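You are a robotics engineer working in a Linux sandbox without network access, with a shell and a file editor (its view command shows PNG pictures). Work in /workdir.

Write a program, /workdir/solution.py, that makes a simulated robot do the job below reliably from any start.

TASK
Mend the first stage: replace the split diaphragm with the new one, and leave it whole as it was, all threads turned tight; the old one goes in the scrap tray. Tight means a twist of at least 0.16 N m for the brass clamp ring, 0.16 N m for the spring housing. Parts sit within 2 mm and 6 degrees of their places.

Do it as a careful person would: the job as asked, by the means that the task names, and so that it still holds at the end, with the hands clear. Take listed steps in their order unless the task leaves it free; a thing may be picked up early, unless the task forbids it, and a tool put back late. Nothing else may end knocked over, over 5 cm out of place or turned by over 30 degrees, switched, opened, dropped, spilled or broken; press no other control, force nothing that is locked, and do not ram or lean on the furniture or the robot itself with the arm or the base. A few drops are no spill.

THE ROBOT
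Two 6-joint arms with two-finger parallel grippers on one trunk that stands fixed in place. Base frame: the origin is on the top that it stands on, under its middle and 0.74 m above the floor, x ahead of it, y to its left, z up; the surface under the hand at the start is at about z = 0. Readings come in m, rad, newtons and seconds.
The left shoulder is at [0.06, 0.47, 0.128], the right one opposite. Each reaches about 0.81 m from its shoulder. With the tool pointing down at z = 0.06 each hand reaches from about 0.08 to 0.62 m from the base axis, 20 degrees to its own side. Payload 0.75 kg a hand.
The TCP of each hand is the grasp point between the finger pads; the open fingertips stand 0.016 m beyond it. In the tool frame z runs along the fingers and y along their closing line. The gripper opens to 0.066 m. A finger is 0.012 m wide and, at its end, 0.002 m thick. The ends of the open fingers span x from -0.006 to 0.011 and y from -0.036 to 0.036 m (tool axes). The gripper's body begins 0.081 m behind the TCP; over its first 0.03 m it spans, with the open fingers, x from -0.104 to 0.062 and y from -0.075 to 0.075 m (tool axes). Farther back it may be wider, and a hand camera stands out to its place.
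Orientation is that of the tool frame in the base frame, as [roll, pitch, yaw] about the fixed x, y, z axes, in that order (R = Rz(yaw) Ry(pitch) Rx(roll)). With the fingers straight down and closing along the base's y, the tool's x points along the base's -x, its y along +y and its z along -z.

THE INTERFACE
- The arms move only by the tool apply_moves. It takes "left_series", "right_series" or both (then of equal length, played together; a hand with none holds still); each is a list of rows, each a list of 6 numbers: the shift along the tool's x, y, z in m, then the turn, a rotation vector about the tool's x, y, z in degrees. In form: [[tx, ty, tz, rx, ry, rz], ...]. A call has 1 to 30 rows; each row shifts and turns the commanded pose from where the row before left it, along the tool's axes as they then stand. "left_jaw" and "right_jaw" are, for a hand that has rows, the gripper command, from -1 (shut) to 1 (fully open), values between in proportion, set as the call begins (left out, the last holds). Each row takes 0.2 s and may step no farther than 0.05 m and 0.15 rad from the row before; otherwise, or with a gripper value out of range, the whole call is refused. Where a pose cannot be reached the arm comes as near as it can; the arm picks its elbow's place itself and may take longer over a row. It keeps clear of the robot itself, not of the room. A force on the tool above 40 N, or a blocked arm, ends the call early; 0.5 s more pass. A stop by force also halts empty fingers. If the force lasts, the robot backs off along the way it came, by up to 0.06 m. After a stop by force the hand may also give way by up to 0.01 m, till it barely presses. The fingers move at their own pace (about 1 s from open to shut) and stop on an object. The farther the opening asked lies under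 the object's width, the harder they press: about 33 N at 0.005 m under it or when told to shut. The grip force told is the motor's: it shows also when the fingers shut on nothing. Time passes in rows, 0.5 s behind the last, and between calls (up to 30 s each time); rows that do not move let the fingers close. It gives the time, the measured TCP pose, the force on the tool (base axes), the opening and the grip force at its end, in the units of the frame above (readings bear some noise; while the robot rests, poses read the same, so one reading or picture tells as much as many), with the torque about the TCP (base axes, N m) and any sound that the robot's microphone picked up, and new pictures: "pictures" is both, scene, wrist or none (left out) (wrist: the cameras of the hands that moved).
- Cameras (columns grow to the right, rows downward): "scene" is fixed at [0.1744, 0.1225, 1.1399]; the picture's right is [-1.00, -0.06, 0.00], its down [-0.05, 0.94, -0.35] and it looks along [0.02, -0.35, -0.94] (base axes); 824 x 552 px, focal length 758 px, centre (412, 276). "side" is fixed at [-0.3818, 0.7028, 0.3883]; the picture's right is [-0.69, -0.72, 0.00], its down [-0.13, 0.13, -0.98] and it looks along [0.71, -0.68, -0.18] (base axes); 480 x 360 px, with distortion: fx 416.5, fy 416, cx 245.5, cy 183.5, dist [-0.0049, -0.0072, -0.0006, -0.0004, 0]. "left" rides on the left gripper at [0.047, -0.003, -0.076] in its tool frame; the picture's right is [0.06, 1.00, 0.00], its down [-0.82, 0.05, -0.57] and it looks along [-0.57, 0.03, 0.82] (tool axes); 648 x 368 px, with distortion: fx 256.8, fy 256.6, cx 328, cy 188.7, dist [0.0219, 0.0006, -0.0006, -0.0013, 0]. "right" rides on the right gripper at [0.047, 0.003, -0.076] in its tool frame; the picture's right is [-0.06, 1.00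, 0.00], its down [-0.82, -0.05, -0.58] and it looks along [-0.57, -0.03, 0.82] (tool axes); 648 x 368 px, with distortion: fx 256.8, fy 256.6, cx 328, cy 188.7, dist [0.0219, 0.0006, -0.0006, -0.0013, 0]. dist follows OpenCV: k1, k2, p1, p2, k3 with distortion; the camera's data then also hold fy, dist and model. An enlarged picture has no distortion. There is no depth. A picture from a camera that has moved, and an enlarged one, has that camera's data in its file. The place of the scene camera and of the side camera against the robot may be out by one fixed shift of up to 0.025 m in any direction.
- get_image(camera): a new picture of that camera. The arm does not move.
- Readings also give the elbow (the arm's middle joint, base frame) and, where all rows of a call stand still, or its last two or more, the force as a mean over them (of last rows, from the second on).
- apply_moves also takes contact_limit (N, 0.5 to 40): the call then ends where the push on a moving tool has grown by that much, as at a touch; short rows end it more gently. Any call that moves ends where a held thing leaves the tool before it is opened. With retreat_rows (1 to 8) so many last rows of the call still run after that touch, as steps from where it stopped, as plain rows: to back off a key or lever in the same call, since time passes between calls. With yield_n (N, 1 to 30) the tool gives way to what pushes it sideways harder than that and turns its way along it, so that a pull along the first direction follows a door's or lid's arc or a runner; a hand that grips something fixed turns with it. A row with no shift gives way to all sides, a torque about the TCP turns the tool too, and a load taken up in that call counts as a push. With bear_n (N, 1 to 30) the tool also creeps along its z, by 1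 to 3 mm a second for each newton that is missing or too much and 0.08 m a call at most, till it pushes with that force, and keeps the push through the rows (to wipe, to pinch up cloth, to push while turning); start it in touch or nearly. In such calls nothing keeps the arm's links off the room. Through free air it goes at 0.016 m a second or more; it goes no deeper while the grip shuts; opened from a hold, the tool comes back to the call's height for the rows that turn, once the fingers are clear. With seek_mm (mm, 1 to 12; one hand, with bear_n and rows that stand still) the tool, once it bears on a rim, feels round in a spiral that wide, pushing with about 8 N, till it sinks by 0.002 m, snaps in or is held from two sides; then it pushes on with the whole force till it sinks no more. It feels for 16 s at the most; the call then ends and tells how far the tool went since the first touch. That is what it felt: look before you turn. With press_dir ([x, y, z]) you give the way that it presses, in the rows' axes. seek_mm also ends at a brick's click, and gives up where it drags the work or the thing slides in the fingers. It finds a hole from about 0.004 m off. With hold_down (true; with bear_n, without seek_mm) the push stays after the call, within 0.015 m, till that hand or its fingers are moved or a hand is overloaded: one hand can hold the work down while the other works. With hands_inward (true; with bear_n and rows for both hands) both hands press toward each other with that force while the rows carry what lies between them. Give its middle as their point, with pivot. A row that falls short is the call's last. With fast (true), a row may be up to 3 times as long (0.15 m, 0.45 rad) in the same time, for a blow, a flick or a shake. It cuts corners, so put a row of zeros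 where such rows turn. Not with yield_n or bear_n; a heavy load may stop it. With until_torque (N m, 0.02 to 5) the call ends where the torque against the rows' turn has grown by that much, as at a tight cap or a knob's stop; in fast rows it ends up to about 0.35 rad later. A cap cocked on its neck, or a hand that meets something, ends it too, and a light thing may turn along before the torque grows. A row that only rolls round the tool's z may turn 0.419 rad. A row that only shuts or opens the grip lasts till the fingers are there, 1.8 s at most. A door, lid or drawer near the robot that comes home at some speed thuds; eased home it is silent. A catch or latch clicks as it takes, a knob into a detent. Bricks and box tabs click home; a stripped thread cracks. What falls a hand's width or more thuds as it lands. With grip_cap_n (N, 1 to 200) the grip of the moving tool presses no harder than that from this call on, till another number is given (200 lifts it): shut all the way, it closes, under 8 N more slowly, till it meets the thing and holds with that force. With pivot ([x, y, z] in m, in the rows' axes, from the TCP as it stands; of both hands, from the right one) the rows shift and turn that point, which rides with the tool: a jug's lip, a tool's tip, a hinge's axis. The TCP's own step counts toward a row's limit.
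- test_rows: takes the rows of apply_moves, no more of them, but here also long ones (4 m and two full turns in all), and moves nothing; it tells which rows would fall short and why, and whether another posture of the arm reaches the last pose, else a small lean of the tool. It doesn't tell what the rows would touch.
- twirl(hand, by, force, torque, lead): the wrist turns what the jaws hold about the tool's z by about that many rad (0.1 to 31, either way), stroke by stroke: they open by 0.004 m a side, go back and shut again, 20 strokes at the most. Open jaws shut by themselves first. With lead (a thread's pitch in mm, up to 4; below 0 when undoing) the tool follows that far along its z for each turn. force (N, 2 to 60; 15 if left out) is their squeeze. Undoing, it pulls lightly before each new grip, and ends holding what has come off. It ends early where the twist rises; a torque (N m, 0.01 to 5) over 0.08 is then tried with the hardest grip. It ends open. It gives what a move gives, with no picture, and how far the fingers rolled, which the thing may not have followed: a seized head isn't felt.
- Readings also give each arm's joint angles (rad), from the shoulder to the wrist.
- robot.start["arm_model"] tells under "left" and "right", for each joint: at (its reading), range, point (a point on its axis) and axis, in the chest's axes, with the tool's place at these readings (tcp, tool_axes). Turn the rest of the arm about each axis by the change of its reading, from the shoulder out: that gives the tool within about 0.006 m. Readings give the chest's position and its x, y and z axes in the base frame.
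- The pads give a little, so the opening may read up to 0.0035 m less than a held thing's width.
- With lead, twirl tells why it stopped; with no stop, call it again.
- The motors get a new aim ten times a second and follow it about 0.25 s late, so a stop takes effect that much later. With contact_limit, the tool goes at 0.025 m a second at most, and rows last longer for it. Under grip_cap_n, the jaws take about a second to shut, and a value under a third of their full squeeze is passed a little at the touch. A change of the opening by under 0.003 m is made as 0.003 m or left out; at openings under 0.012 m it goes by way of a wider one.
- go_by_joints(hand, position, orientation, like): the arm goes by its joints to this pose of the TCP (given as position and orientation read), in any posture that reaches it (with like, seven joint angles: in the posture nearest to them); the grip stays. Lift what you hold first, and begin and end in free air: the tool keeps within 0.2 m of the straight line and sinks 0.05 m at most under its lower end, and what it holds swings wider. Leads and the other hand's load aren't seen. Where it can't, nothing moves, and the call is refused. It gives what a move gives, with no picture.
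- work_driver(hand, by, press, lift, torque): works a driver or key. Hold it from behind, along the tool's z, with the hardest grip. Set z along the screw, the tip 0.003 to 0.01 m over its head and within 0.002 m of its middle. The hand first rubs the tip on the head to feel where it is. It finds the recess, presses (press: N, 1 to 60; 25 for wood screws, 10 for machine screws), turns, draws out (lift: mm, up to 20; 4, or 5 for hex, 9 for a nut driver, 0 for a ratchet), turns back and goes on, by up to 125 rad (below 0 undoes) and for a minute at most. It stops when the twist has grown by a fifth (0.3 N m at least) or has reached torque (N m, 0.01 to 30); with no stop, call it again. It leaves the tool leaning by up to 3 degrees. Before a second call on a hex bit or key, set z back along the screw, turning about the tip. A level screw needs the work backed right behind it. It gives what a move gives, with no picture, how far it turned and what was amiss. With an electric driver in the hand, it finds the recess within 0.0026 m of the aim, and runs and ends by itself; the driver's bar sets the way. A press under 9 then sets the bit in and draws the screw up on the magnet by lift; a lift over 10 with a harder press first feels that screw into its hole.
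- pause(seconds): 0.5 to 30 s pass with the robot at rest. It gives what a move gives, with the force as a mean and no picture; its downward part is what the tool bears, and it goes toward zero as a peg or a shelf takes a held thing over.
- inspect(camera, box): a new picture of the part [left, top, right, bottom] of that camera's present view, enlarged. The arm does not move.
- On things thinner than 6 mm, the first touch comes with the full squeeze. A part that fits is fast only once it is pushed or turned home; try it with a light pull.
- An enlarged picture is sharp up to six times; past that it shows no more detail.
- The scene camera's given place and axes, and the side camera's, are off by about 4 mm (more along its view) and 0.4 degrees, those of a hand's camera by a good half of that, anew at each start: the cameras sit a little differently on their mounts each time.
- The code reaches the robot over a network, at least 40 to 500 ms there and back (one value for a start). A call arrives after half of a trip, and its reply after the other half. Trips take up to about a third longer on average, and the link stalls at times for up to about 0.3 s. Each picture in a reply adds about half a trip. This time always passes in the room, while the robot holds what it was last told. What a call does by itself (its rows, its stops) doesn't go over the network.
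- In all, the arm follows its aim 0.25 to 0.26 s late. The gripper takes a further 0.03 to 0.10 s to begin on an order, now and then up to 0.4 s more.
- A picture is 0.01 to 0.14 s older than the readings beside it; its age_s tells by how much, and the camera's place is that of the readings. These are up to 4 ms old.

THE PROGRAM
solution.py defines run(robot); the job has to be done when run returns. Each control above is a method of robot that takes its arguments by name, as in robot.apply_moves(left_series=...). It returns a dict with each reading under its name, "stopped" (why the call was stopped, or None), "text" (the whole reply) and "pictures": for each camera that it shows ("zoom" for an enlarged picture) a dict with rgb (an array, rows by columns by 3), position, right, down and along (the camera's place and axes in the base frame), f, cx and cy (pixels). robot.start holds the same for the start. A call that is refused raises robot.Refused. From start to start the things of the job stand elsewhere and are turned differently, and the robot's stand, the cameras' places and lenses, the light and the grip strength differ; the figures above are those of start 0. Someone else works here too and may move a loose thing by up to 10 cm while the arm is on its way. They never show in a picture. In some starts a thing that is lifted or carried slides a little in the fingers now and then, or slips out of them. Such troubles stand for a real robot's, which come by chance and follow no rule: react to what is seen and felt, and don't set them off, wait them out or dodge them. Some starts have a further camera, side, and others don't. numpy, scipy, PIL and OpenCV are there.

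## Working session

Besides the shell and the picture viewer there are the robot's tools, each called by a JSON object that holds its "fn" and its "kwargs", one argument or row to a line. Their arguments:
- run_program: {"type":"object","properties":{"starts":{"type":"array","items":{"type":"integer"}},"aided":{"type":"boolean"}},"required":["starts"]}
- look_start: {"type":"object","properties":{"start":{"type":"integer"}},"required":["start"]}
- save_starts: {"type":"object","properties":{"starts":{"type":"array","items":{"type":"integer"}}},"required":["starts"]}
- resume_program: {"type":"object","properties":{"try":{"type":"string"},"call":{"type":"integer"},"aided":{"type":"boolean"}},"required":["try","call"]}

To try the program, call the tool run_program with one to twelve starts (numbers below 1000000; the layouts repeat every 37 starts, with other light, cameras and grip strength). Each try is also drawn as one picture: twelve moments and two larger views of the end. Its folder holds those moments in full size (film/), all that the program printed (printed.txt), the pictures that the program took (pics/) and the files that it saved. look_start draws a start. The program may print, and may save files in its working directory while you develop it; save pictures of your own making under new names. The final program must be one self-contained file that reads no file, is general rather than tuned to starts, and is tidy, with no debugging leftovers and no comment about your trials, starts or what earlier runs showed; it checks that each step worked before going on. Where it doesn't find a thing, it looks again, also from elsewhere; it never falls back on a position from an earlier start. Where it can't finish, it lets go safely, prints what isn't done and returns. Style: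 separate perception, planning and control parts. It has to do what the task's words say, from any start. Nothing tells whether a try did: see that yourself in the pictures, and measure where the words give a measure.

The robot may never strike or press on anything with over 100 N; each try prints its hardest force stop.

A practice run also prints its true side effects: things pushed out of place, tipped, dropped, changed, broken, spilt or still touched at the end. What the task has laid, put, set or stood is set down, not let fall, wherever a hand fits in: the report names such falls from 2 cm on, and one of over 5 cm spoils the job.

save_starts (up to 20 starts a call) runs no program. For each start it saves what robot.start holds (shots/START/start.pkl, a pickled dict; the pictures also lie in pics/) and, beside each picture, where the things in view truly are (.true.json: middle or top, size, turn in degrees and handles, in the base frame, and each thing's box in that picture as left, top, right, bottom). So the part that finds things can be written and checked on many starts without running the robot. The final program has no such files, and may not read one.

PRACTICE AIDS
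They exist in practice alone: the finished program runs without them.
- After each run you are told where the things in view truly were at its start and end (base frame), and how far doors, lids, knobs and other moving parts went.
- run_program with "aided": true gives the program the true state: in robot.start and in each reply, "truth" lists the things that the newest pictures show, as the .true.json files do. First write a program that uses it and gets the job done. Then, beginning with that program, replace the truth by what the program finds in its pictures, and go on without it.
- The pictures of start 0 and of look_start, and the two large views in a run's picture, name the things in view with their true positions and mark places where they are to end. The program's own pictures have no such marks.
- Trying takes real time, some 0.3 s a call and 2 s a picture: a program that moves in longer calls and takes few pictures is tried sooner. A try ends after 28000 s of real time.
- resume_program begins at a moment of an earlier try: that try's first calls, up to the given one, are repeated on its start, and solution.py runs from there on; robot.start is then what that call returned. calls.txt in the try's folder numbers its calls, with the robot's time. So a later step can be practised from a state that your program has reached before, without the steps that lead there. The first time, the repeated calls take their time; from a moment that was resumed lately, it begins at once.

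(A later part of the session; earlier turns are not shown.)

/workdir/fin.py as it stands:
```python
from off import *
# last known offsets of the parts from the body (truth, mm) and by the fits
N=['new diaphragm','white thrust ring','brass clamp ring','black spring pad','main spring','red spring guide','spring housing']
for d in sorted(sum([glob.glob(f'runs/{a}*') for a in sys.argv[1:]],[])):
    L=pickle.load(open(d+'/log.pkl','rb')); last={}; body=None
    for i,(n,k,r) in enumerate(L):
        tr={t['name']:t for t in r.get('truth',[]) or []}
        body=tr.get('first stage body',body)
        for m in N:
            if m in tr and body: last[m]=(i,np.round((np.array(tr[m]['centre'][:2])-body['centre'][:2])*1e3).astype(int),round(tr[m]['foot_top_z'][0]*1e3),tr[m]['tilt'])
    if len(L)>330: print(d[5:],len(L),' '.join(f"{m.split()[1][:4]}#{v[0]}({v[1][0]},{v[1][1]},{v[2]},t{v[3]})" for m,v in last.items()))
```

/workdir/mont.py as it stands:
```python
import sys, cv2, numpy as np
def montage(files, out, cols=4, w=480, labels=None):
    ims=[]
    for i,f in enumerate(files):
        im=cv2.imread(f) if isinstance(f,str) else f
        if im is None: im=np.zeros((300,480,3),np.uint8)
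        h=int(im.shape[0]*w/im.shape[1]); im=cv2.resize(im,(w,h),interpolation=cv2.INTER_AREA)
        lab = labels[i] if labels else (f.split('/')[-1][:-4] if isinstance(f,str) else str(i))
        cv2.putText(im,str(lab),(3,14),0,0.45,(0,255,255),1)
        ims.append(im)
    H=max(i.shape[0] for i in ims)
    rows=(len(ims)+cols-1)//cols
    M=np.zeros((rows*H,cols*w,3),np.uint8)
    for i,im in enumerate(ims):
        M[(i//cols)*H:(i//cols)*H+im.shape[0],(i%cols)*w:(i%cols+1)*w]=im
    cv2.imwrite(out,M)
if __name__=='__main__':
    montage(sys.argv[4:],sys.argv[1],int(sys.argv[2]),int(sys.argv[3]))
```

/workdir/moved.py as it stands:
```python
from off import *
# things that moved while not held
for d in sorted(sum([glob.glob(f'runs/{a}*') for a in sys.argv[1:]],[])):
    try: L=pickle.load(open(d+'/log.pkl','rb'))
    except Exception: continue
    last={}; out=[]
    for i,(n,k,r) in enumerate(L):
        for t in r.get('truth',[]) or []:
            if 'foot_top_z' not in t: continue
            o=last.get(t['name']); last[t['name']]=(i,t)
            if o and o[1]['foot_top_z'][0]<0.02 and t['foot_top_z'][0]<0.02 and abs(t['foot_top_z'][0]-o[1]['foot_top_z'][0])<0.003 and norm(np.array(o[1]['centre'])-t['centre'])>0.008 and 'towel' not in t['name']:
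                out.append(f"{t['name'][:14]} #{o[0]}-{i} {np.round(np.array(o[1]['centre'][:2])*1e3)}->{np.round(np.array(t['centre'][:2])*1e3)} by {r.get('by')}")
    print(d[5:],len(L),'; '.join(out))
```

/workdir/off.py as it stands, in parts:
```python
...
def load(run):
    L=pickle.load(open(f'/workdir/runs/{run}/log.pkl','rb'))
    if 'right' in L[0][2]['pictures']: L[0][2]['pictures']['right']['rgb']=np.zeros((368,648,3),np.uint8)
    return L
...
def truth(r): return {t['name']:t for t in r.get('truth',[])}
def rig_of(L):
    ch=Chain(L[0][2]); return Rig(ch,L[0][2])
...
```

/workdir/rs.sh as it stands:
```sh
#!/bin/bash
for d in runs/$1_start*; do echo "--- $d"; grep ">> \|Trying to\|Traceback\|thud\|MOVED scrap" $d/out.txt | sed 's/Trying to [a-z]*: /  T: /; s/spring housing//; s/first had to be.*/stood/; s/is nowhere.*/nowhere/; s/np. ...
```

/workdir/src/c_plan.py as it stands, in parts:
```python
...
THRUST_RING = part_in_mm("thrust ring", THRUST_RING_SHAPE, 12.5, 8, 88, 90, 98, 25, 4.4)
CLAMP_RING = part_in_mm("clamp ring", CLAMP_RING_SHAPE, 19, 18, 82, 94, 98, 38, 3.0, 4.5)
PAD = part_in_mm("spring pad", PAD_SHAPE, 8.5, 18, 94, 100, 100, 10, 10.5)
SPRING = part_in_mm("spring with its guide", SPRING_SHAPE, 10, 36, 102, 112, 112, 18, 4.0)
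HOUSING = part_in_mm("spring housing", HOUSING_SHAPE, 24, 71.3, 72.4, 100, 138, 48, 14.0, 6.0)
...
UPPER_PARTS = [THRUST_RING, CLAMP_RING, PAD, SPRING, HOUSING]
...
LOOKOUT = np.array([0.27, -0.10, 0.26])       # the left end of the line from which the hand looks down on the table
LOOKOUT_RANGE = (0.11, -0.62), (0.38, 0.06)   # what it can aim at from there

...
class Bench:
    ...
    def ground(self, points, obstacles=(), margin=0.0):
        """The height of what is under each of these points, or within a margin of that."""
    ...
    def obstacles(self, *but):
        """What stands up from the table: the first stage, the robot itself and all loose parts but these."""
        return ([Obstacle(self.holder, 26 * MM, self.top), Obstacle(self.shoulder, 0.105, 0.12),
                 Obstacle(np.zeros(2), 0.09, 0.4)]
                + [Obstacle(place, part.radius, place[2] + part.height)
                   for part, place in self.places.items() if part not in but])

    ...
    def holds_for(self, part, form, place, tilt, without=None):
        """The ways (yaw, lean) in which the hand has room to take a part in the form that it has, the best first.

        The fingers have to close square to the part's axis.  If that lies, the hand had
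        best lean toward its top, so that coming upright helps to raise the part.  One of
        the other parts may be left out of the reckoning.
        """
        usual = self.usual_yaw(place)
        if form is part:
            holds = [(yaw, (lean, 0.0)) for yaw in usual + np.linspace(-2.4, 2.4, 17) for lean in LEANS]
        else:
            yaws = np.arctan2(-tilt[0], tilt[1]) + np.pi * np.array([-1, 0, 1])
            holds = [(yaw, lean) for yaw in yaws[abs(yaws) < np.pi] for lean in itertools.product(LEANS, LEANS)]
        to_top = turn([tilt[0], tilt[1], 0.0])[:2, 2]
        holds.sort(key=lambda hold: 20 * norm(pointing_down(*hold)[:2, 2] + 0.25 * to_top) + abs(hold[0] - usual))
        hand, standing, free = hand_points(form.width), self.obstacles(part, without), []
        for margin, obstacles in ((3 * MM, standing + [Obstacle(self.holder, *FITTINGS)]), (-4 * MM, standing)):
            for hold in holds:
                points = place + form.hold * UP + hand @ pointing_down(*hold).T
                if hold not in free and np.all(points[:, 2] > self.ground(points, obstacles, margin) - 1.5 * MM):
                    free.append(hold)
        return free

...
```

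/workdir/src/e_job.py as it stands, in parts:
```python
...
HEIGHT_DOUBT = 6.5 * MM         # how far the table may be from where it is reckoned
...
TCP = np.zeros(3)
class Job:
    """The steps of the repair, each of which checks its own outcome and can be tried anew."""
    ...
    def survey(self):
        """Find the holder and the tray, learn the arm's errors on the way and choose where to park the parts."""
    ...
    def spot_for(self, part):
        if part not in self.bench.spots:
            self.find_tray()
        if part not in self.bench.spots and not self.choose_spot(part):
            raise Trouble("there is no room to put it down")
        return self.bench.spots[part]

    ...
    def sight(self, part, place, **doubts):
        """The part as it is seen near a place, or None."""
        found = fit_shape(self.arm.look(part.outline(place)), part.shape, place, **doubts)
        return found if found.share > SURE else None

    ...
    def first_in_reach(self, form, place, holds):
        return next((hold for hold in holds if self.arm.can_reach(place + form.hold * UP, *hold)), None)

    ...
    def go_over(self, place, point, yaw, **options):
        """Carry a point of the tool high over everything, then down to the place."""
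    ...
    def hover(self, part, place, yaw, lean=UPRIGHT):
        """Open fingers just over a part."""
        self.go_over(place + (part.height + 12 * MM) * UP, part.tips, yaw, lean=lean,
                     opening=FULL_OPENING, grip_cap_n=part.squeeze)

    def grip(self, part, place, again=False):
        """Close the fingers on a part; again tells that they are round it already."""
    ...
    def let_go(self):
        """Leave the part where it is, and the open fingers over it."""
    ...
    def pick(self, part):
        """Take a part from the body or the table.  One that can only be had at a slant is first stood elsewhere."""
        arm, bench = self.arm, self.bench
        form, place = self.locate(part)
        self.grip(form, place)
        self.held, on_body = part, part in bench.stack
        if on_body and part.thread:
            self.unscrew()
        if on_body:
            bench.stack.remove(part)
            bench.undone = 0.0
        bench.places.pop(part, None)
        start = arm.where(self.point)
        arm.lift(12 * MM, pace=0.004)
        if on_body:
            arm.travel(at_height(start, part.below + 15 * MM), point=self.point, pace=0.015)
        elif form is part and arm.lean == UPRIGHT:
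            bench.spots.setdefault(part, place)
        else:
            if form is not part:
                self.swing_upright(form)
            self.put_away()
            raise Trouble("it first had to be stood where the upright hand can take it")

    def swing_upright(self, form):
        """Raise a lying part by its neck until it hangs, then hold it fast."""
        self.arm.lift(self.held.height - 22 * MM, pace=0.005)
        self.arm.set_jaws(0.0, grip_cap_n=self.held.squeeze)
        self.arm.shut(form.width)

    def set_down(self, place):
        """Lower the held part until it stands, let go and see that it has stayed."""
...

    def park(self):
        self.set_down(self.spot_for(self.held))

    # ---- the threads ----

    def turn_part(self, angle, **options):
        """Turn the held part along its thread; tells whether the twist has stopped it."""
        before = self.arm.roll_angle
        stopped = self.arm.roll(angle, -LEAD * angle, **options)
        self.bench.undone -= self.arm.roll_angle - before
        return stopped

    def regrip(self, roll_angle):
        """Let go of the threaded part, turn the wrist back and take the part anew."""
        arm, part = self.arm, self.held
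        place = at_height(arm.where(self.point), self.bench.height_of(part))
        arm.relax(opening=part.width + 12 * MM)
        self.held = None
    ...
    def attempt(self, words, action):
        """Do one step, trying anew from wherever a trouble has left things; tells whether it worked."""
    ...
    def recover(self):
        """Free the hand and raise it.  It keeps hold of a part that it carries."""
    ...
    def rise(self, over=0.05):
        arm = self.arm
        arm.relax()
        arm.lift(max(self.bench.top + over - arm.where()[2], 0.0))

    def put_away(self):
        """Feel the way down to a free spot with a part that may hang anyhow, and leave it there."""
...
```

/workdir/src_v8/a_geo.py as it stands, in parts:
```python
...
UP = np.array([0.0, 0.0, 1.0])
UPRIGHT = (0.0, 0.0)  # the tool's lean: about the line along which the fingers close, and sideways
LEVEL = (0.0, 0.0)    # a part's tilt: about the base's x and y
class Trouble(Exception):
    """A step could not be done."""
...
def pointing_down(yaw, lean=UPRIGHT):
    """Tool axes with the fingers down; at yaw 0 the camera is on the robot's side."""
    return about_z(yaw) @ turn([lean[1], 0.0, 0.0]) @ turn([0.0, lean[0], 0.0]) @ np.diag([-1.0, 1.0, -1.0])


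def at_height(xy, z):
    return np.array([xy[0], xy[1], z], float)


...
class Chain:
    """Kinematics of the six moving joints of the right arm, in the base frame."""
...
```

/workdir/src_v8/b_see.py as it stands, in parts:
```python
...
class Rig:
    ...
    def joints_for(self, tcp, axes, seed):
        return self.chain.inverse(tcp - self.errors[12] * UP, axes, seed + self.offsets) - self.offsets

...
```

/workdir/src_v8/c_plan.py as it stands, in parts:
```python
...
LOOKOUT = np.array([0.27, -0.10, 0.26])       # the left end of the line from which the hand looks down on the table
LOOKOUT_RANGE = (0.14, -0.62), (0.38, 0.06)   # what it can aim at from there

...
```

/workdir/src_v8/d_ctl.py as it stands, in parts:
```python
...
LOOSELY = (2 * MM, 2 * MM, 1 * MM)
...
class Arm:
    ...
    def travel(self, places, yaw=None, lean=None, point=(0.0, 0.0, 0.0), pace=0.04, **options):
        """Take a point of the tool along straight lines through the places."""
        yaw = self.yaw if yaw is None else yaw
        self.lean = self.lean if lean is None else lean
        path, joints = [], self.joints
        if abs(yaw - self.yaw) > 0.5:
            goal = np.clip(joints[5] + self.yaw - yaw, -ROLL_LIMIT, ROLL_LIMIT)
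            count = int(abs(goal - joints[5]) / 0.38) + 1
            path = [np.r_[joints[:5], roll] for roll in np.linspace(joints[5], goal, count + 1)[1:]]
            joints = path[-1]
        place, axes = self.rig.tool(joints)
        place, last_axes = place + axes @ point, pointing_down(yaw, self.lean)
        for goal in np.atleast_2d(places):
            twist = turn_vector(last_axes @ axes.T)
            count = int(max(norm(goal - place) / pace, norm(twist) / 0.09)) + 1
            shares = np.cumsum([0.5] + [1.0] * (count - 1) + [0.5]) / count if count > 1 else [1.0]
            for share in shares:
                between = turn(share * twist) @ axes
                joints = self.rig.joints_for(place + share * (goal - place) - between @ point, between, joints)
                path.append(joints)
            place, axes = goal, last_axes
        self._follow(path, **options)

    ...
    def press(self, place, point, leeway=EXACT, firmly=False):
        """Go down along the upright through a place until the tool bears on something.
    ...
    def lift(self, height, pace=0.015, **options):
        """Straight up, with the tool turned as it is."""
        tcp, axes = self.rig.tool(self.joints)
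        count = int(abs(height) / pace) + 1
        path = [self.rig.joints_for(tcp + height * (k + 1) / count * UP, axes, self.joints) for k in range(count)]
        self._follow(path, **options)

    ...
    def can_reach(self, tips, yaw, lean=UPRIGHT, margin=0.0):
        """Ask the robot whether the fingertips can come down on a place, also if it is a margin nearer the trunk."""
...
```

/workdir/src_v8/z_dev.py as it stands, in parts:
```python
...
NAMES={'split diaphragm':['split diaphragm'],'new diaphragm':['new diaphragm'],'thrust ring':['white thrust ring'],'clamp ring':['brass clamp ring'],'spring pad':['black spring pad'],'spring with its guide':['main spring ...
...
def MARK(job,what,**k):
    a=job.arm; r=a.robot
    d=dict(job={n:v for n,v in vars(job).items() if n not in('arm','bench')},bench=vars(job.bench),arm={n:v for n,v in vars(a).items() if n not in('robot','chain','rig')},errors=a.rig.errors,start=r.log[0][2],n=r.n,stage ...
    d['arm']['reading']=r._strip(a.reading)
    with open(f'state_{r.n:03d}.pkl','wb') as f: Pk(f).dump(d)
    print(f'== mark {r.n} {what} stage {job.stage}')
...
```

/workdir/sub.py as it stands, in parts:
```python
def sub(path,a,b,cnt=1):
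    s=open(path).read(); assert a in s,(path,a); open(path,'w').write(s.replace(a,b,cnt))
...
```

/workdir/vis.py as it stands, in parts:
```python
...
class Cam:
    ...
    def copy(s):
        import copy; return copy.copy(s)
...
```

{"fn": "run_program", "kwargs": {
  "starts": [27,111,113,116,122,128],
  "aided": true
}}

```text
start 27: the program ran to its end; ended at 929 s after 520 calls; force stops 0; side effects: none; picture: runs/052_start27/film.png
truly, at the start (base frame, m): first stage body middle [0.267, -0.33, 0.045], turned -97.0 degrees; new diaphragm middle [0.275, -0.491, 0.023], turned -123.0 degrees; spring housing middle [0.267, -0.33, 0.108], turned -97.0 degrees; reducer scrap top [0.303, -0.131, 0.004], turned -84.0 degrees; first stage leaflet middle [0.509, -0.264, 0.133], turned -96.0 degrees; orange towel middle [0.247, 0.31, 0.019], its own corners [[0.218, 0.262, 0.003], [0.162, 0.346, 0.003], [0.197, 0.359, 0.04], [0.371, 0.226, 0.003]], 36% lying open; new part board middle [0.272, -0.489, 0.009], turned -123.0 degrees; scrap tray middle [0.303, -0.131, 0.011], turned -84.0 degrees
truly, at the end (base frame, m): first stage body middle [0.267, -0.33, 0.045], turned -97.0 degrees; new diaphragm middle [0.267, -0.33, 0.091], turned 0.0 degrees; spring housing middle [0.267, -0.33, 0.108], turned 140.0 degrees; split diaphragm middle [0.293, -0.131, 0.01], turned -41.0 degrees; reducer scrap top [0.303, -0.13, 0.004], turned -84.0 degrees; new part board middle [0.271, -0.489, 0.009], turned -123.0 degrees; first stage leaflet middle [0.509, -0.264, 0.133], turned -96.0 degrees; scrap tray middle [0.303, -0.13, 0.011], turned -84.0 degrees; orange towel middle [0.247, 0.31, 0.019], its own corners [[0.218, 0.262,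 0.003], [0.162, 0.346, 0.003], [0.197, 0.359, 0.04], [0.371, 0.226, 0.003]], 36% lying open

start 111: the program ran to its end; ended at 359 s after 159 calls; force stops 0; side effects: none; picture: runs/052_start111/film.png
truly, at the start (base frame, m): first stage body middle [0.273, -0.318, 0.045], turned -115.0 degrees; new diaphragm middle [0.281, -0.492, 0.023], turned -112.0 degrees; spring housing middle [0.273, -0.318, 0.108], turned -115.0 degrees; reducer scrap top [0.303, -0.118, 0.004], turned -102.0 degrees; first stage leaflet middle [0.485, -0.27, 0.133], turned -87.0 degrees; new part board middle [0.278, -0.49, 0.009], turned -112.0 degrees; orange towel middle [0.248, 0.31, 0.019], its own corners [[0.218, 0.262, 0.003], [0.162, 0.346, 0.003], [0.197, 0.359, 0.04], [0.371, 0.225, 0.003]], 36% lying open; scrap tray middle [0.303, -0.118, 0.011], turned -102.0 degrees
truly, at the end (base frame, m): first stage body middle [0.273, -0.318, 0.045], turned -115.0 degrees; new diaphragm middle [0.281, -0.492, 0.023], turned -112.0 degrees; white thrust ring middle [0.273, -0.318, 0.092], turned -115.0 degrees; black spring pad middle [0.153, -0.184, 0.009], turned -79.0 degrees; main spring middle [0.125, -0.273, 0.014], turned -78.0 degrees; red spring guide middle [0.125, -0.273, 0.03], turned -78.0 degrees; brass clamp ring middle [0.273, -0.318, 0.091], turned -115.0 degrees; spring housing middle [0.183, -0.073, 0.036], turned 157.0 degrees; split diaphragm middle [0.273, -0.319, 0.091], turned -115.0 degrees; reducer scrap top [0.303, -0.118, 0.004], turned -102.0 degrees; scrap tray middle [0.303, -0.118, 0.011], turned -102.0 degrees; orange towel middle [0.248, 0.31, 0.019], its own corners [[0.218, 0.262, 0.003], [0.162, 0.346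, 0.003], [0.197, 0.359, 0.04], [0.371, 0.225, 0.003]], 36% lying open; first stage leaflet middle [0.485, -0.27, 0.133], turned -87.0 degrees; new part board middle [0.278, -0.49, 0.009], turned -112.0 degrees

start 113: the program ran to its end; ended at 1861 s after 1773 calls; force stops 0; side effects: none; picture: runs/052_start113/film.png
truly, at the start (base frame, m): first stage body middle [0.275, -0.31, 0.045], turned -82.0 degrees; new diaphragm middle [0.3, -0.526, 0.023], turned -57.0 degrees; spring housing middle [0.275, -0.31, 0.108], turned -82.0 degrees; reducer scrap top [0.311, -0.132, 0.004], turned -91.0 degrees; first stage leaflet middle [0.505, -0.304, 0.133], turned -98.0 degrees; new part board middle [0.296, -0.528, 0.009], turned -57.0 degrees; orange towel middle [0.247, 0.31, 0.019], its own corners [[0.218, 0.262, 0.003], [0.162, 0.346, 0.003], [0.197, 0.359, 0.04], [0.371, 0.226, 0.003]], 36% lying open; scrap tray middle [0.311, -0.132, 0.011], turned -91.0 degrees
truly, at the end (base frame, m): first stage body middle [0.273, -0.31, 0.045], turned -81.0 degrees; new diaphragm middle [0.3, -0.526, 0.023], turned -57.0 degrees; main spring middle [0.129, -0.236, 0.009], turned 168.0 degrees; red spring guide middle [0.133, -0.214, 0.01], turned 169.0 degrees; spring housing middle [0.273, -0.31, 0.108], turned 152.0 degrees; reducer scrap top [0.311, -0.132, 0.004], turned -91.0 degrees; first stage leaflet middle [0.505, -0.304, 0.133], turned -98.0 degrees; scrap tray middle [0.311, -0.132, 0.011], turned -91.0 degrees; new part board middle [0.296, -0.528, 0.009], turned -57.0 degrees; orange towel middle [0.247, 0.31, 0.019], its own corners [[0.218, 0.262, 0.003], [0.162, 0.346, 0.003], [0.197, 0.359, 0.04], [0.371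, 0.226, 0.003]], 36% lying open

start 116: the program ran to its end; ended at 771 s after 604 calls; force stops 0; side effects: none; picture: runs/052_start116/film.png
truly, at the start (base frame, m): first stage body middle [0.283, -0.334, 0.045], turned -102.0 degrees; new diaphragm middle [0.271, -0.535, 0.023], turned -109.0 degrees; spring housing middle [0.283, -0.334, 0.108], turned -102.0 degrees; reducer scrap top [0.32, -0.135, 0.004], turned -82.0 degrees; first stage leaflet middle [0.493, -0.335, 0.133], turned -91.0 degrees; orange towel middle [0.247, 0.31, 0.019], its own corners [[0.218, 0.262, 0.003], [0.162, 0.346, 0.003], [0.197, 0.359, 0.04], [0.371, 0.226, 0.003]], 36% lying open; scrap tray middle [0.32, -0.135, 0.011], turned -82.0 degrees; new part board middle [0.268, -0.534, 0.009], turned -109.0 degrees
truly, at the end (base frame, m): first stage body middle [0.283, -0.334, 0.045], turned -102.0 degrees; new diaphragm middle [0.271, -0.535, 0.023], turned -109.0 degrees; spring housing middle [0.283, -0.334, 0.108], turned 138.0 degrees; reducer scrap top [0.32, -0.135, 0.004], turned -82.0 degrees; first stage leaflet middle [0.493, -0.335, 0.133], turned -91.0 degrees; new part board middle [0.268, -0.534, 0.009], turned -109.0 degrees; scrap tray middle [0.32, -0.135, 0.011], turned -82.0 degrees; orange towel middle [0.247, 0.31, 0.019], its own corners [[0.218, 0.262, 0.003], [0.162, 0.346, 0.003], [0.197, 0.359, 0.04], [0.371, 0.226, 0.003]], 36% lying open

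start 122: the program ran to its end; ended at 600 s after 471 calls; force stops 0; side effects: none; picture: runs/052_start122/film.png
truly, at the start (base frame, m): first stage body middle [0.265, -0.334, 0.045], turned -99.0 degrees; new diaphragm middle [0.295, -0.504, 0.023], turned -87.0 degrees; spring housing middle [0.265, -0.334, 0.108], turned -99.0 degrees; reducer scrap top [0.304, -0.104, 0.004], turned -90.0 degrees; first stage leaflet middle [0.479, -0.359, 0.133], turned -88.0 degrees; new part board middle [0.291, -0.504, 0.009], turned -87.0 degrees; orange towel middle [0.247, 0.31, 0.019], its own corners [[0.218, 0.262, 0.003], [0.162, 0.346, 0.003], [0.197, 0.359, 0.04], [0.371, 0.226, 0.003]], 36% lying open; scrap tray middle [0.304, -0.104, 0.011], turned -90.0 degrees
truly, at the end (base frame, m): first stage body middle [0.265, -0.334, 0.045], turned -99.0 degrees; new diaphragm middle [0.295, -0.504, 0.023], turned -87.0 degrees; spring housing middle [0.265, -0.334, 0.108], turned 143.0 degrees; reducer scrap top [0.304, -0.104, 0.004], turned -90.0 degrees; first stage leaflet middle [0.479, -0.359, 0.133], turned -88.0 degrees; new part board middle [0.291, -0.504, 0.009], turned -87.0 degrees; scrap tray middle [0.304, -0.104, 0.011], turned -90.0 degrees; orange towel middle [0.247, 0.31, 0.019], its own corners [[0.218, 0.262, 0.003], [0.162, 0.346, 0.003], [0.197, 0.359, 0.04], [0.371, 0.226, 0.003]], 36% lying open

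start 128: the program ran to its end; ended at 587 s after 496 calls; force stops 0; side effects: none; picture: runs/052_start128/film.png
truly, at the start (base frame, m): first stage body middle [0.264, -0.313, 0.045], turned -109.0 degrees; new diaphragm middle [0.264, -0.519, 0.023], turned -115.0 degrees; spring housing middle [0.264, -0.313, 0.108], turned -109.0 degrees; reducer scrap top [0.308, -0.137, 0.004], turned -93.0 degrees; first stage leaflet middle [0.484, -0.399, 0.133], turned -87.0 degrees; new part board middle [0.26, -0.517, 0.009], turned -115.0 degrees; orange towel middle [0.248, 0.31, 0.019], its own corners [[0.218, 0.262, 0.003], [0.162, 0.346, 0.003], [0.197, 0.359, 0.04], [0.371, 0.225, 0.003]], 36% lying open; scrap tray middle [0.308, -0.137, 0.011], turned -93.0 degrees
truly, at the end (base frame, m): first stage body middle [0.264, -0.313, 0.045], turned -109.0 degrees; new diaphragm middle [0.264, -0.519, 0.023], turned -115.0 degrees; spring housing middle [0.264, -0.313, 0.108], turned 125.0 degrees; reducer scrap top [0.308, -0.137, 0.004], turned -93.0 degrees; first stage leaflet middle [0.484, -0.399, 0.133], turned -87.0 degrees; scrap tray middle [0.308, -0.137, 0.011], turned -93.0 degrees; new part board middle [0.26, -0.517, 0.009], turned -115.0 degrees; orange towel middle [0.248, 0.31, 0.019], its own corners [[0.218, 0.262, 0.003], [0.162, 0.346, 0.003], [0.197, 0.359, 0.04], [0.371, 0.225, 0.003]], 36% lying open
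```

```bash
cd /workdir; for d in runs/052_*; do echo "--- $d"; grep -E ">> |Trying to|Traceback|thud|!!|ALL DONE|GAVE|is tight" $d/out.txt | sed 's/np.float64//g; s/\(\.[0-9][0-9][0-9]\)[0-9]*/\1/g' | uniq -c | cut -c5-230; done; python3 fin.py 052_start27
```

```text
--- runs/052_start111
  1 >> lookouts out of reach []
  1 >> no case
--- runs/052_start113
  1 >> lookouts out of reach [([0.27, -0.42, 0.26], 'the arm stopped: out of reach'), ([0.27, -0.45, 0.26], 'the arm stopped: out of reach')]
  1 >> case spring with its guide [ 0.117 -0.057  0.   ] [ 0.2   -0.048  0.   ] ((-0.967), (0.7, 0.0)) ((1.242), (0.7, 0.0))
  1 Trying to hemmed: the spring housing first had to be stood out of the way.
  1 Trying to hemmed: it first had to be stood where the upright hand can take it.
  2 Trying to hemmed: the arm stopped: out of reach.
  2 Trying to hemmed: it is nowhere to be found within reach.
  1 >> spring with its guide 214 ([0.112, -0.051, 0.014], 0) -> False 566 ([0.129, -0.236, 0.009], 90) ([0.315, -0.028, 0.036], 0)
  1 >> put on spring pad True
  1 Trying to fit: it is nowhere to be found within reach.
  2 Trying to fit: the arm stopped: out of reach.
  3 Trying to fit: it is nowhere to be found within reach.
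  1 >> put on spring with its guide False
  1 The spring housing is tight, at a twist of 0.38 N m.
  1 >> put on spring housing True
--- runs/052_start116
  1 >> lookouts out of reach [([0.27, -0.5, 0.26], 'the arm stopped: out of reach'), ([0.27, -0.54, 0.26], 'the arm stopped: out of reach'), ([0.27, -0.42, 0.26], 'the arm stopped: out of reach'), ([0.27, -0.45, 0.26], 'the ar
  1 >> case spring pad [ 0.133 -0.001  0.   ] [0.192 0.005 0.   ] ((2.616), (-0.7, 0.0)) ((2.003), (-0.7, 0.0))
  2 Trying to hemmed: the spring housing first had to be stood out of the way.
  1 Trying to hemmed: it first had to be stood where the upright hand can take it.
  1 >> spring pad 243 ([0.117, 0.002, 0.009], 0) -> True 219 ([0.199, -0.171, 0.009], 0) ([0.278, -0.041, 0.036], 0)
  1 >> put on spring pad True
  1 >> put on spring with its guide True
  1 The spring housing is tight, at a twist of 0.65 N m.
  1 >> put on spring housing True
--- runs/052_start122
  1 >> lookouts out of reach []
  1 >> case spring with its guide [ 0.139 -0.045  0.   ] [0.201 0.013 0.   ] ((-0.112), (0.25, 0.0)) ((1.263), (0.25, 0.0))
  1 Trying to hemmed: the spring housing first had to be stood out of the way.
  1 Trying to hemmed: it first had to be stood where the upright hand can take it.
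  1 >> spring with its guide 208 ([0.133, -0.041, 0.014], 0) -> True 114 ([0.117, -0.278, 0.014], 0) ([0.313, -0.002, 0.036], 0)
  1 >> put on spring pad True
  1 >> put on spring with its guide True
  1 The spring housing is tight, at a twist of 0.42 N m.
  1 >> put on spring housing True
--- runs/052_start128
  1 >> lookouts out of reach [([0.27, -0.42, 0.26], 'the arm stopped: out of reach')]
  1 >> case spring with its guide [ 0.133 -0.078  0.   ] [ 0.178 -0.047  0.   ] ((-0.412), (0.25, 0.0)) ((1.268), (0.25, 0.0))
  1 Trying to hemmed: the spring housing first had to be stood out of the way.
  1 Trying to hemmed: it first had to be stood where the upright hand can take it.
  1 >> spring with its guide 203 ([0.124, -0.078, 0.014], 0) -> True 138 ([0.112, -0.272, 0.014], 0) ([0.279, -0.04, 0.036], 0)
  1 >> put on spring pad True
  1 >> put on spring with its guide True
  1 The spring housing is tight, at a twist of 0.37 N m.
  1 >> put on spring housing True
--- runs/052_start27
  1 The clamp ring is tight, at a twist of 0.47 N m.
  1 The spring housing is tight, at a twist of 0.54 N m.
  1 ALL DONE
052_start27 521 diap#520(0,0,85,t0) hous#520(0,0,72,t0) thru#475(0,0,88,t0) clam#475(0,0,82,t0) spri#475(0,0,94,t0) spri#475(1,0,102,t0) spri#442(1,1,124,t0)
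```

```bash
cd /workdir && python3 moved.py 052_start27 | cut -c1-200; n=$(grep -n "stood out of the way" runs/052_start113/out.txt | head -1 | cut -d: -f1); sed -n "$((n+4)),$((n+48))p" runs/052_start113/out.txt | cut -c1-215; grep -h "out of reach" runs/052_start11[36]/out.txt | grep "^#" | cut -c1-330 | head -3
```

```text
052_start27 521 
#270 recover.rise.lift t=322 tips=[319.6 -27.4 133.9] tilt=[ 0.  -0.1] j6=-0.45 F=[1, -1, -6] Tz=0.0 w=66.0 
#272 hover.go_over.travel t=324 tips=[318.3 -27.9 165.8] tilt=[0.3 0.2] j6=-0.46 F=[-7, -13, -6] Tz=-0.03 w=66.0 
#273 hover.go_over.travel t=328 tips=[117.2 -45.9  53.9] tilt=[20.1 34.2] j6=-1.90 F=[1, 2, 3] Tz=0.21 w=66.0 
  #274 fit pick.locate.sight spring with  d=[ 0.3 -1.   2.1] at [117.  -51.9   2.4] tilt=[0.2 0.4] share=0.74 | main [112, -51, 0] y-172 t0 ; red [112, -50, 23] y-175 t0 ; first [273, -310, 0] y-81 t0
#275 pick.grip.travel t=329 tips=[117.  -48.   17.5] tilt=[20.2 34.7] j6=-1.99 F=[1, 2, 4] Tz=0.22 w=32.0 
#276 grip.approach.step t=331 tips=[115.  -50.4  13.8] tilt=[20.2 34.7] j6=-1.99 F=[2, 2, 4] Tz=0.19 w=32.0 
#277 grip.approach.step t=332 tips=[114.2 -49.7  10.4] tilt=[20.1 34.8] j6=-2.00 F=[-1, -4, 3] Tz=0.13 w=32.0 
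#278 grip.approach.step t=333 tips=[114.3 -49.8   8.9] tilt=[20.1 34.8] j6=-2.00 F=[0, -1, 5] Tz=0.2 w=32.0 
#279 grip.shut.set_jaws t=334 tips=[114.6 -49.8   8.9] tilt=[20.1 34.8] j6=-2.01 F=[-3, -5, 5] Tz=-0.11 w=17.6 
#280 fetch.pick.lift t=336 p=[117.4 -52.3  11.6] tilt=[19.4 35. ] j6=-1.96 F=[0, 0, -6] Tz=-0.2 w=17.6 
#281 put_away.rise.relax t=337 p=[117.1 -51.8  11.9] tilt=[19.5 35. ] j6=-1.97 F=[2, 4, -1] Tz=0.12 w=17.6 
#282 put_away.rise.lift t=339 p=[115.5 -54.  131.4] tilt=[19.3 35.3] j6=-1.71 F=[0, 0, -7] Tz=-0.19 w=17.6 
#283 pick.put_away.travel t=343 p=[ 125.  -265.5   45.6] tilt=[0. 0.] j6=0.10 F=[0, 1, 5] Tz=-0.07 w=17.6 
#284 put_away.press.step t=345 p=[ 129.9 -262.1   42.4] tilt=[-0.9 -0. ] j6=0.10 F=[-3, -7, 0] Tz=-0.04 w=17.6 
#285 put_away.press.step t=346 p=[ 131.  -259.1   40.3] tilt=[-0.2 -0.3] j6=0.10 F=[0, 0, 4] Tz=0.0 w=17.6 
#286 put_away.press.step t=347 p=[ 130.  -261.7   37.8] tilt=[-0.4 -0.2] j6=0.10 F=[1, 2, 4] Tz=0.02 w=17.6 
#287 put_away.press.step t=348 p=[ 129.  -261.1   34.2] tilt=[-0.2 -0.3] j6=0.10 F=[1, 0, 4] Tz=0.0 w=17.6 
#288 put_away.press.step t=350 p=[ 129.4 -261.4   30.7] tilt=[-0.1 -0.3] j6=0.10 F=[0, 0, 5] Tz=-0.1 w=17.6 
#289 put_away.press.step t=351 p=[ 129.5 -262.3   26. ] tilt=[-0.2 -0.3] j6=0.10 F=[-2, 0, 5] Tz=-0.04 w=17.6 
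#290 put_away.press.step t=352 p=[ 129.7 -261.7   21. ] tilt=[-0.2 -0.3] j6=0.10 F=[0, 2, 5] Tz=-0.06 w=17.6 
#291 put_away.press.step t=353 p=[ 129.7 -261.4   16.2] tilt=[-0.1 -0.3] j6=0.10 F=[1, 2, 5] Tz=-0.04 w=17.6 
#292 put_away.press.step t=355 p=[ 129.7 -261.7   12.5] tilt=[-0.2 -0.3] j6=0.10 F=[0, 1, 6] Tz=-0.06 w=17.6 
#293 put_away.press.step t=356 p=[ 128.7 -262.8    8.4] tilt=[-0.2 -0.3] j6=0.10 F=[-1, 1, 5] Tz=-0.02 w=17.6 
#294 put_away.press.step t=357 p=[ 128.8 -262.2    6.2] tilt=[-0.3 -0.2] j6=0.10 F=[-5, -13, 20] Tz=-0.09 w=17.6 
#295 put_away.let_go.relax t=358 p=[ 130.4 -260.6    6.4] tilt=[-0.2 -0.4] j6=0.10 F=[-3, -6, 2] Tz=-0.07 w=17.6 
#296 put_away.let_go.set_jaws t=359 p=[ 131.1 -260.5    6.6] tilt=[-0.2 -0.5] j6=0.10 F=[-2, -6, 2] Tz=-0.05 w=31.6 
#297 put_away.let_go.lift t=360 tips=[ 135.  -253.    53.4] tilt=[-0.3 -0.7] j6=0.09 F=[0, 0, -8] Tz=0.02 w=31.6 
#298 put_away.let_go.set_jaws t=361 tips=[ 135.  -252.5   54.3] tilt=[-0.2 -0.6] j6=0.09 F=[1, 0, -7] Tz=-0.03 w=65.6 
Trying to hemmed: it first had to be stood where the upright hand can take it.
== mark 298 trouble stage 1
#299 recover.recover.relax t=362 tips=[ 135.3 -251.9   54.4] tilt=[-0.1 -0.7] j6=0.09 F=[0, 4, 1] Tz=-0.02 w=65.6 
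#300 recover.rise.relax t=363 tips=[ 135.4 -251.9   54.4] tilt=[-0.1 -0.7] j6=0.09 F=[-1, 0, 1] Tz=-0.03 w=65.6 
#301 recover.rise.lift t=365 tips=[ 133.4 -249.4  134.6] tilt=[-0.3 -0.6] j6=0.10 F=[1, 1, -7] Tz=0.0 w=65.6 
#303 hover.go_over.travel t=367 tips=[ 132.3 -257.3   48. ] tilt=[ 0.1 -0.2] j6=0.09 F=[-1, 1, 5] Tz=0.0 w=65.6 
  #304 fit pick.locate.sight spring with  d=[ 1.5  5.4 -0.4] at [ 131.5 -254.6   -0.4] tilt=[ 0.  -0.1] share=0.23 | main [129, -236, -3] y168 t90 ; red [133, -214, -3] y169 t90 ; first [273, -310, 0] y-81 t0
#305 look_round.go_over.travel t=369 tips=[ 130.8 -256.6  161.8] tilt=[0.5 0.2] j6=0.08 F=[1, 1, -6] Tz=0.02 w=65.6 
#306 look_round.go_over.travel t=372 tips=[ 268.7 -134.2  242.6] tilt=[-0.5 -3. ] j6=1.11 F=[-6, -9, -7] Tz=0.01 w=65.6 
  #307 outline [[0.32, -0.134, 1.56]] | scrap [311, -132, 0] y-91 t0 ; first [273, -310, 0] y-81 t0 ; spring [315, -28, 0] y-152 t0
#308 look_round.go_over.travel t=375 tips=[ 264.6 -260.7  246.7] tilt=[ 1.5 32.1] j6=0.74 F=[0, 2, 3] Tz=-0.12 w=65.6 
  #309 standing [[192.0, -170.0, 0.0], [150.0, -250.0, 0.0], [156.0, -224.0, 0.0]]
  #310 fit locate.search.sight spring with  d=[-1.8  0.6 -0.2] at [ 190.2 -169.4   -0.2] tilt=[-0.2  0.1] share=0.34 | main [129, -236, -3] y168 t90 ; red [133, -214, -3] y169 t90 ; first [273, -310, 0] y-81 t0
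  #311 fit locate.search.sight spring with  d=[-0.5 -0.4  0. ] at [ 149.5 -250.4    0. ] tilt=[ 0.1 -0.2] share=0.23 | main [129, -236, -3] y168 t90 ; red [133, -214, -3] y169 t90 ; first [273, -310, 0] y-81 t0
  #312 fit locate.search.sight spring with  d=[-3.5  0.2  0.2] at [ 152.5 -223.8    0.2] tilt=[ 0.  -0.2] share=0.19 | main [129, -236, -3] y168 t90 ; red [133, -214, -3] y169 t90 ; first [273, -310, 0] y-81 t0
#313 look_round.go_over.travel t=378 tips=[ 261.6 -260.2  248.6] tilt=[-0.2 36. ] j6=0.76 F=[-8, -5, -5] Tz=-0.03 w=65.6 
  #314 standing [[192.0, -170.0, 0.0], [156.0, -224.0, 0.0], [150.0, -248.0, 0.0]]
#26 go_over.travel t=29 tips=[ 261.1 -521.9  246.7] tilt=[ 0.3 36.5] j6=-0.11 F=[10, -2, 2] Tz=0.03 w=66.0 right hand out of reach, approached as far as the arm can: row 2 (row 2: joint 5 at its end (1 is at the shoulder); short by 0.03 m and 0.0 rad)
#31 go_over.travel t=33 tips=[ 256.8 -482.6  247.8] tilt=[-0.5 35.7] j6=0.05 F=[7, -1, 3] Tz=0.0 w=66.0 right hand out of reach, approached as far as the arm can: row 2 (row 2: joint 5 at its end (1 is at the shoulder); short by 0.02 m and 0.0 rad)
#338 look_round.go_over.travel t=403 tips=[ 260.8 -408.   249.7] tilt=[ 1.3 36.1] j6=0.30 F=[10, 2, 2] Tz=-0.04 w=65.6 right hand out of reach, approached as far as the arm can: row 10 (row 10: joint 5 at its end (1 is at the shoulder); short by 0.019 m and 0.0 rad)
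```

```bash
cd /workdir && cat > t32.py <<'E'
from off import *
# wrist pitch needed at the lookouts against its range, for all calibrations seen so far
rows=[]
for d in sorted(glob.glob('runs/048_*')+glob.glob('runs/049_*')+glob.glob('runs/052_*')+glob.glob('runs/036_*')):
    L=load(d[5:]); rig=rig_of(L); rig.errors=L[40][2]['rig'].copy(); rng=np.array(L[0][2]['arm_model']['right']['range'])[Chain.MOVING]
    out=[]
    for lean in (0.533,0.633):
        worst=np.full(6,9.0)
        for y in np.arange(-0.62,-0.09,0.04):
            q=rig.joints_for(np.array([0.27,y,0.26]),pointing_down(0.0,(lean,0.0)),rig.chain.home)
            worst=np.minimum(worst,np.minimum(q-rng[:,0],rng[:,1]-q))
        out.append((int(worst.argmin()),round(float(worst.min()),3)))
    rows.append((out[0][1],d[5:],out))
print(rng)
for r in sorted(rows)[:8]+[r for r in rows if r[1].startswith('052')]: print(r[1:])
E
python3 t32.py
```

```text
[[-3.054  3.054]
 [-1.815  1.222]
 [ 0.035  3.107]
 [-3.054  3.054]
 [-1.833  2.199]
 [-3.054  3.054]]
('049_start127', [(4, 0.035), (4, -0.028)])
('036_start90', [(4, 0.037), (4, -0.027)])
('049_start124', [(4, 0.046), (4, -0.018)])
('036_start87', [(4, 0.049), (4, -0.016)])
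('048_start118', [(4, 0.049), (4, -0.015)])
('048_start116', [(4, 0.05), (4, -0.015)])
('052_start116', [(4, 0.05), (4, -0.015)])
('048_start120', [(4, 0.055), (4, -0.01)])
('052_start111', [(4, 0.091), (4, 0.026)])
('052_start113', [(4, 0.068), (4, 0.003)])
('052_start116', [(4, 0.05), (4, -0.015)])
('052_start122', [(4, 0.099), (4, 0.034)])
('052_start128', [(4, 0.068), (4, 0.004)])
('052_start27', [(4, 0.104), (4, 0.039)])
```

```bash
cd /workdir && python3 - <<'E'
from sub import sub
P='src/c_plan.py'; J='src/e_job.py'; C='src/d_ctl.py'
sub(P,"LOOKOUT_RANGE = (0.11, -0.62), (0.38, 0.06)","LOOKOUT_RANGE = (0.14, -0.62), (0.38, 0.06)")
sub(J,'''        else:
            if form is not part:
                self.swing_upright(form)
            self.put_away()
            raise Trouble("it first had to be stood where the upright hand can take it")

''','''        else:
            if form is part:
                self.park_at_a_slant()
            else:
                self.swing_upright(form)
                self.put_away()
            raise Trouble("it first had to be stood where the upright hand can take it")

''')
sub(J,'''    def park(self):
        self.set_down(self.spot_for(self.held))
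''','''    def park(self):
        self.set_down(self.spot_for(self.held))

    def park_at_a_slant(self):
        """Where there is room for it, the hand keeps the lean with which it took the part, so that this stays level."""
        arm, bench, part = self.arm, self.bench, self.held
        self.rise()
        spot = self.spot_for(part)
        holds = [hold for hold in bench.holds_for(part, part, spot, LEVEL) if hold[1] == arm.lean]
        hold = self.first_in_reach(part, spot, sorted(holds, key=lambda hold: abs(hold[0] - arm.yaw)))
        if not hold:
            return self.put_away()
        self.go_over(spot + HEIGHT_DOUBT * UP, self.point, hold[0])
        arm.press(spot - HEIGHT_DOUBT * UP, self.point, LOOSELY)
        bench.places[part] = spot
        self.let_go()
''')
sub(C,'''        """Take a point of the tool along straight lines through the places."""
''','''        """Take a point of the tool along straight lines through the places.

        For a large turn the wrist rolls first, unless that would tip what the leaning hand holds.
        """
''')
sub(C,"        if abs(yaw - self.yaw) > 0.5:\n","        if abs(yaw - self.yaw) > 0.5 and (self.lean == UPRIGHT or not self.gripped):\n")
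E
awk 'length>120 {print FILENAME": "FNR": "length}' src/[a-e]_*.py
cat > e34.py <<'E'
def tru(r,part):
    r.get_image(camera='scene'); r.get_image(camera='right'); return [(r.truth[n]['centre'],r.truth[n]['tilt']) for n in NAMES[part.name]]
_lookouts=lookouts
def lookouts(near): return itertools.islice(_lookouts(near),5)
def shove(job,rng,part,least):
    arm,bench=job.arm,job.bench; home=bench.places[part]
    for k in range(40):
        a=rng.uniform(1.2,5.0); p=at_height(home[:2]+rng.uniform(.055,.09)*np.array([np.cos(a),np.sin(a)]),0)
        if bench.ground(p[None],bench.obstacles(part),part.radius+0.008)[0]>0: continue
        holds=bench.holds_for(part,part,p,LEVEL)
        if holds and holds[0][1]==UPRIGHT and arm.can_reach(p+part.hold*UP,*holds[0]): continue
        there=job.first_in_reach(part,p,holds)
        if not there: print('>> unreachable',part.name,p); continue
        if abs(there[1][0])<least and k<25: continue
        if there[1]==UPRIGHT: continue
        here=job.first_in_reach(part,home,sorted([h for h in bench.holds_for(part,part,home,LEVEL) if h[1]==there[1]],key=lambda h:abs(h[0]-there[0])))
        if here: break
        print('>> no like hold at home',part.name,p,there)
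    else: print('>> no shove',part.name); return False
    print('>> shove',part.name,p,there,here)
    job.hover(part,home,*here); job.grip(part,job.sight(part,home).place); arm.lift(0.012,pace=0.004)
    job.go_over(p+0.01*UP,job.point,there[0],lean=there[1]); arm.press(p-0.004*UP,job.point,LOOSELY); job.let_go(); job.go_over(np.array([0.25,-0.2,0.2]),TCP,0.5,lean=UPRIGHT)
    return True
def main(r):
    job=Job(r); r.job=job; job.stage=0; arm=job.arm; bench=job.bench; globals()['TRIES']=3
    seed=int(abs(r.start['right_position'][0])*1e4+abs(r.start['right_position'][2])*1e5); rng=np.random.default_rng(seed+5)
    job.survey(); job.stage=1
    for part in UPPER_PARTS[::-1]: job.attempt('off',partial(job.take_off,part))
    for part in (SPRING,[THRUST_RING,CLAMP_RING,PAD,HOUSING][seed%4],[CLAMP_RING,THRUST_RING][seed%4 in(1,3)],SPRING):
        try:
            if not shove(job,rng,part,0.4): continue
        except Trouble as t: print('>> harness',t); job.recover(); return
        before=tru(r,part); n=r.n; MARK(job,'again',part=part)
        ok=job.attempt('shoved',partial(job.take_off,part)); print('>>',n,before,'->',ok,r.n-n,tru(r,part))
        if not ok: return
E
./mk.sh e34.py
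```

```text
(no output)
```

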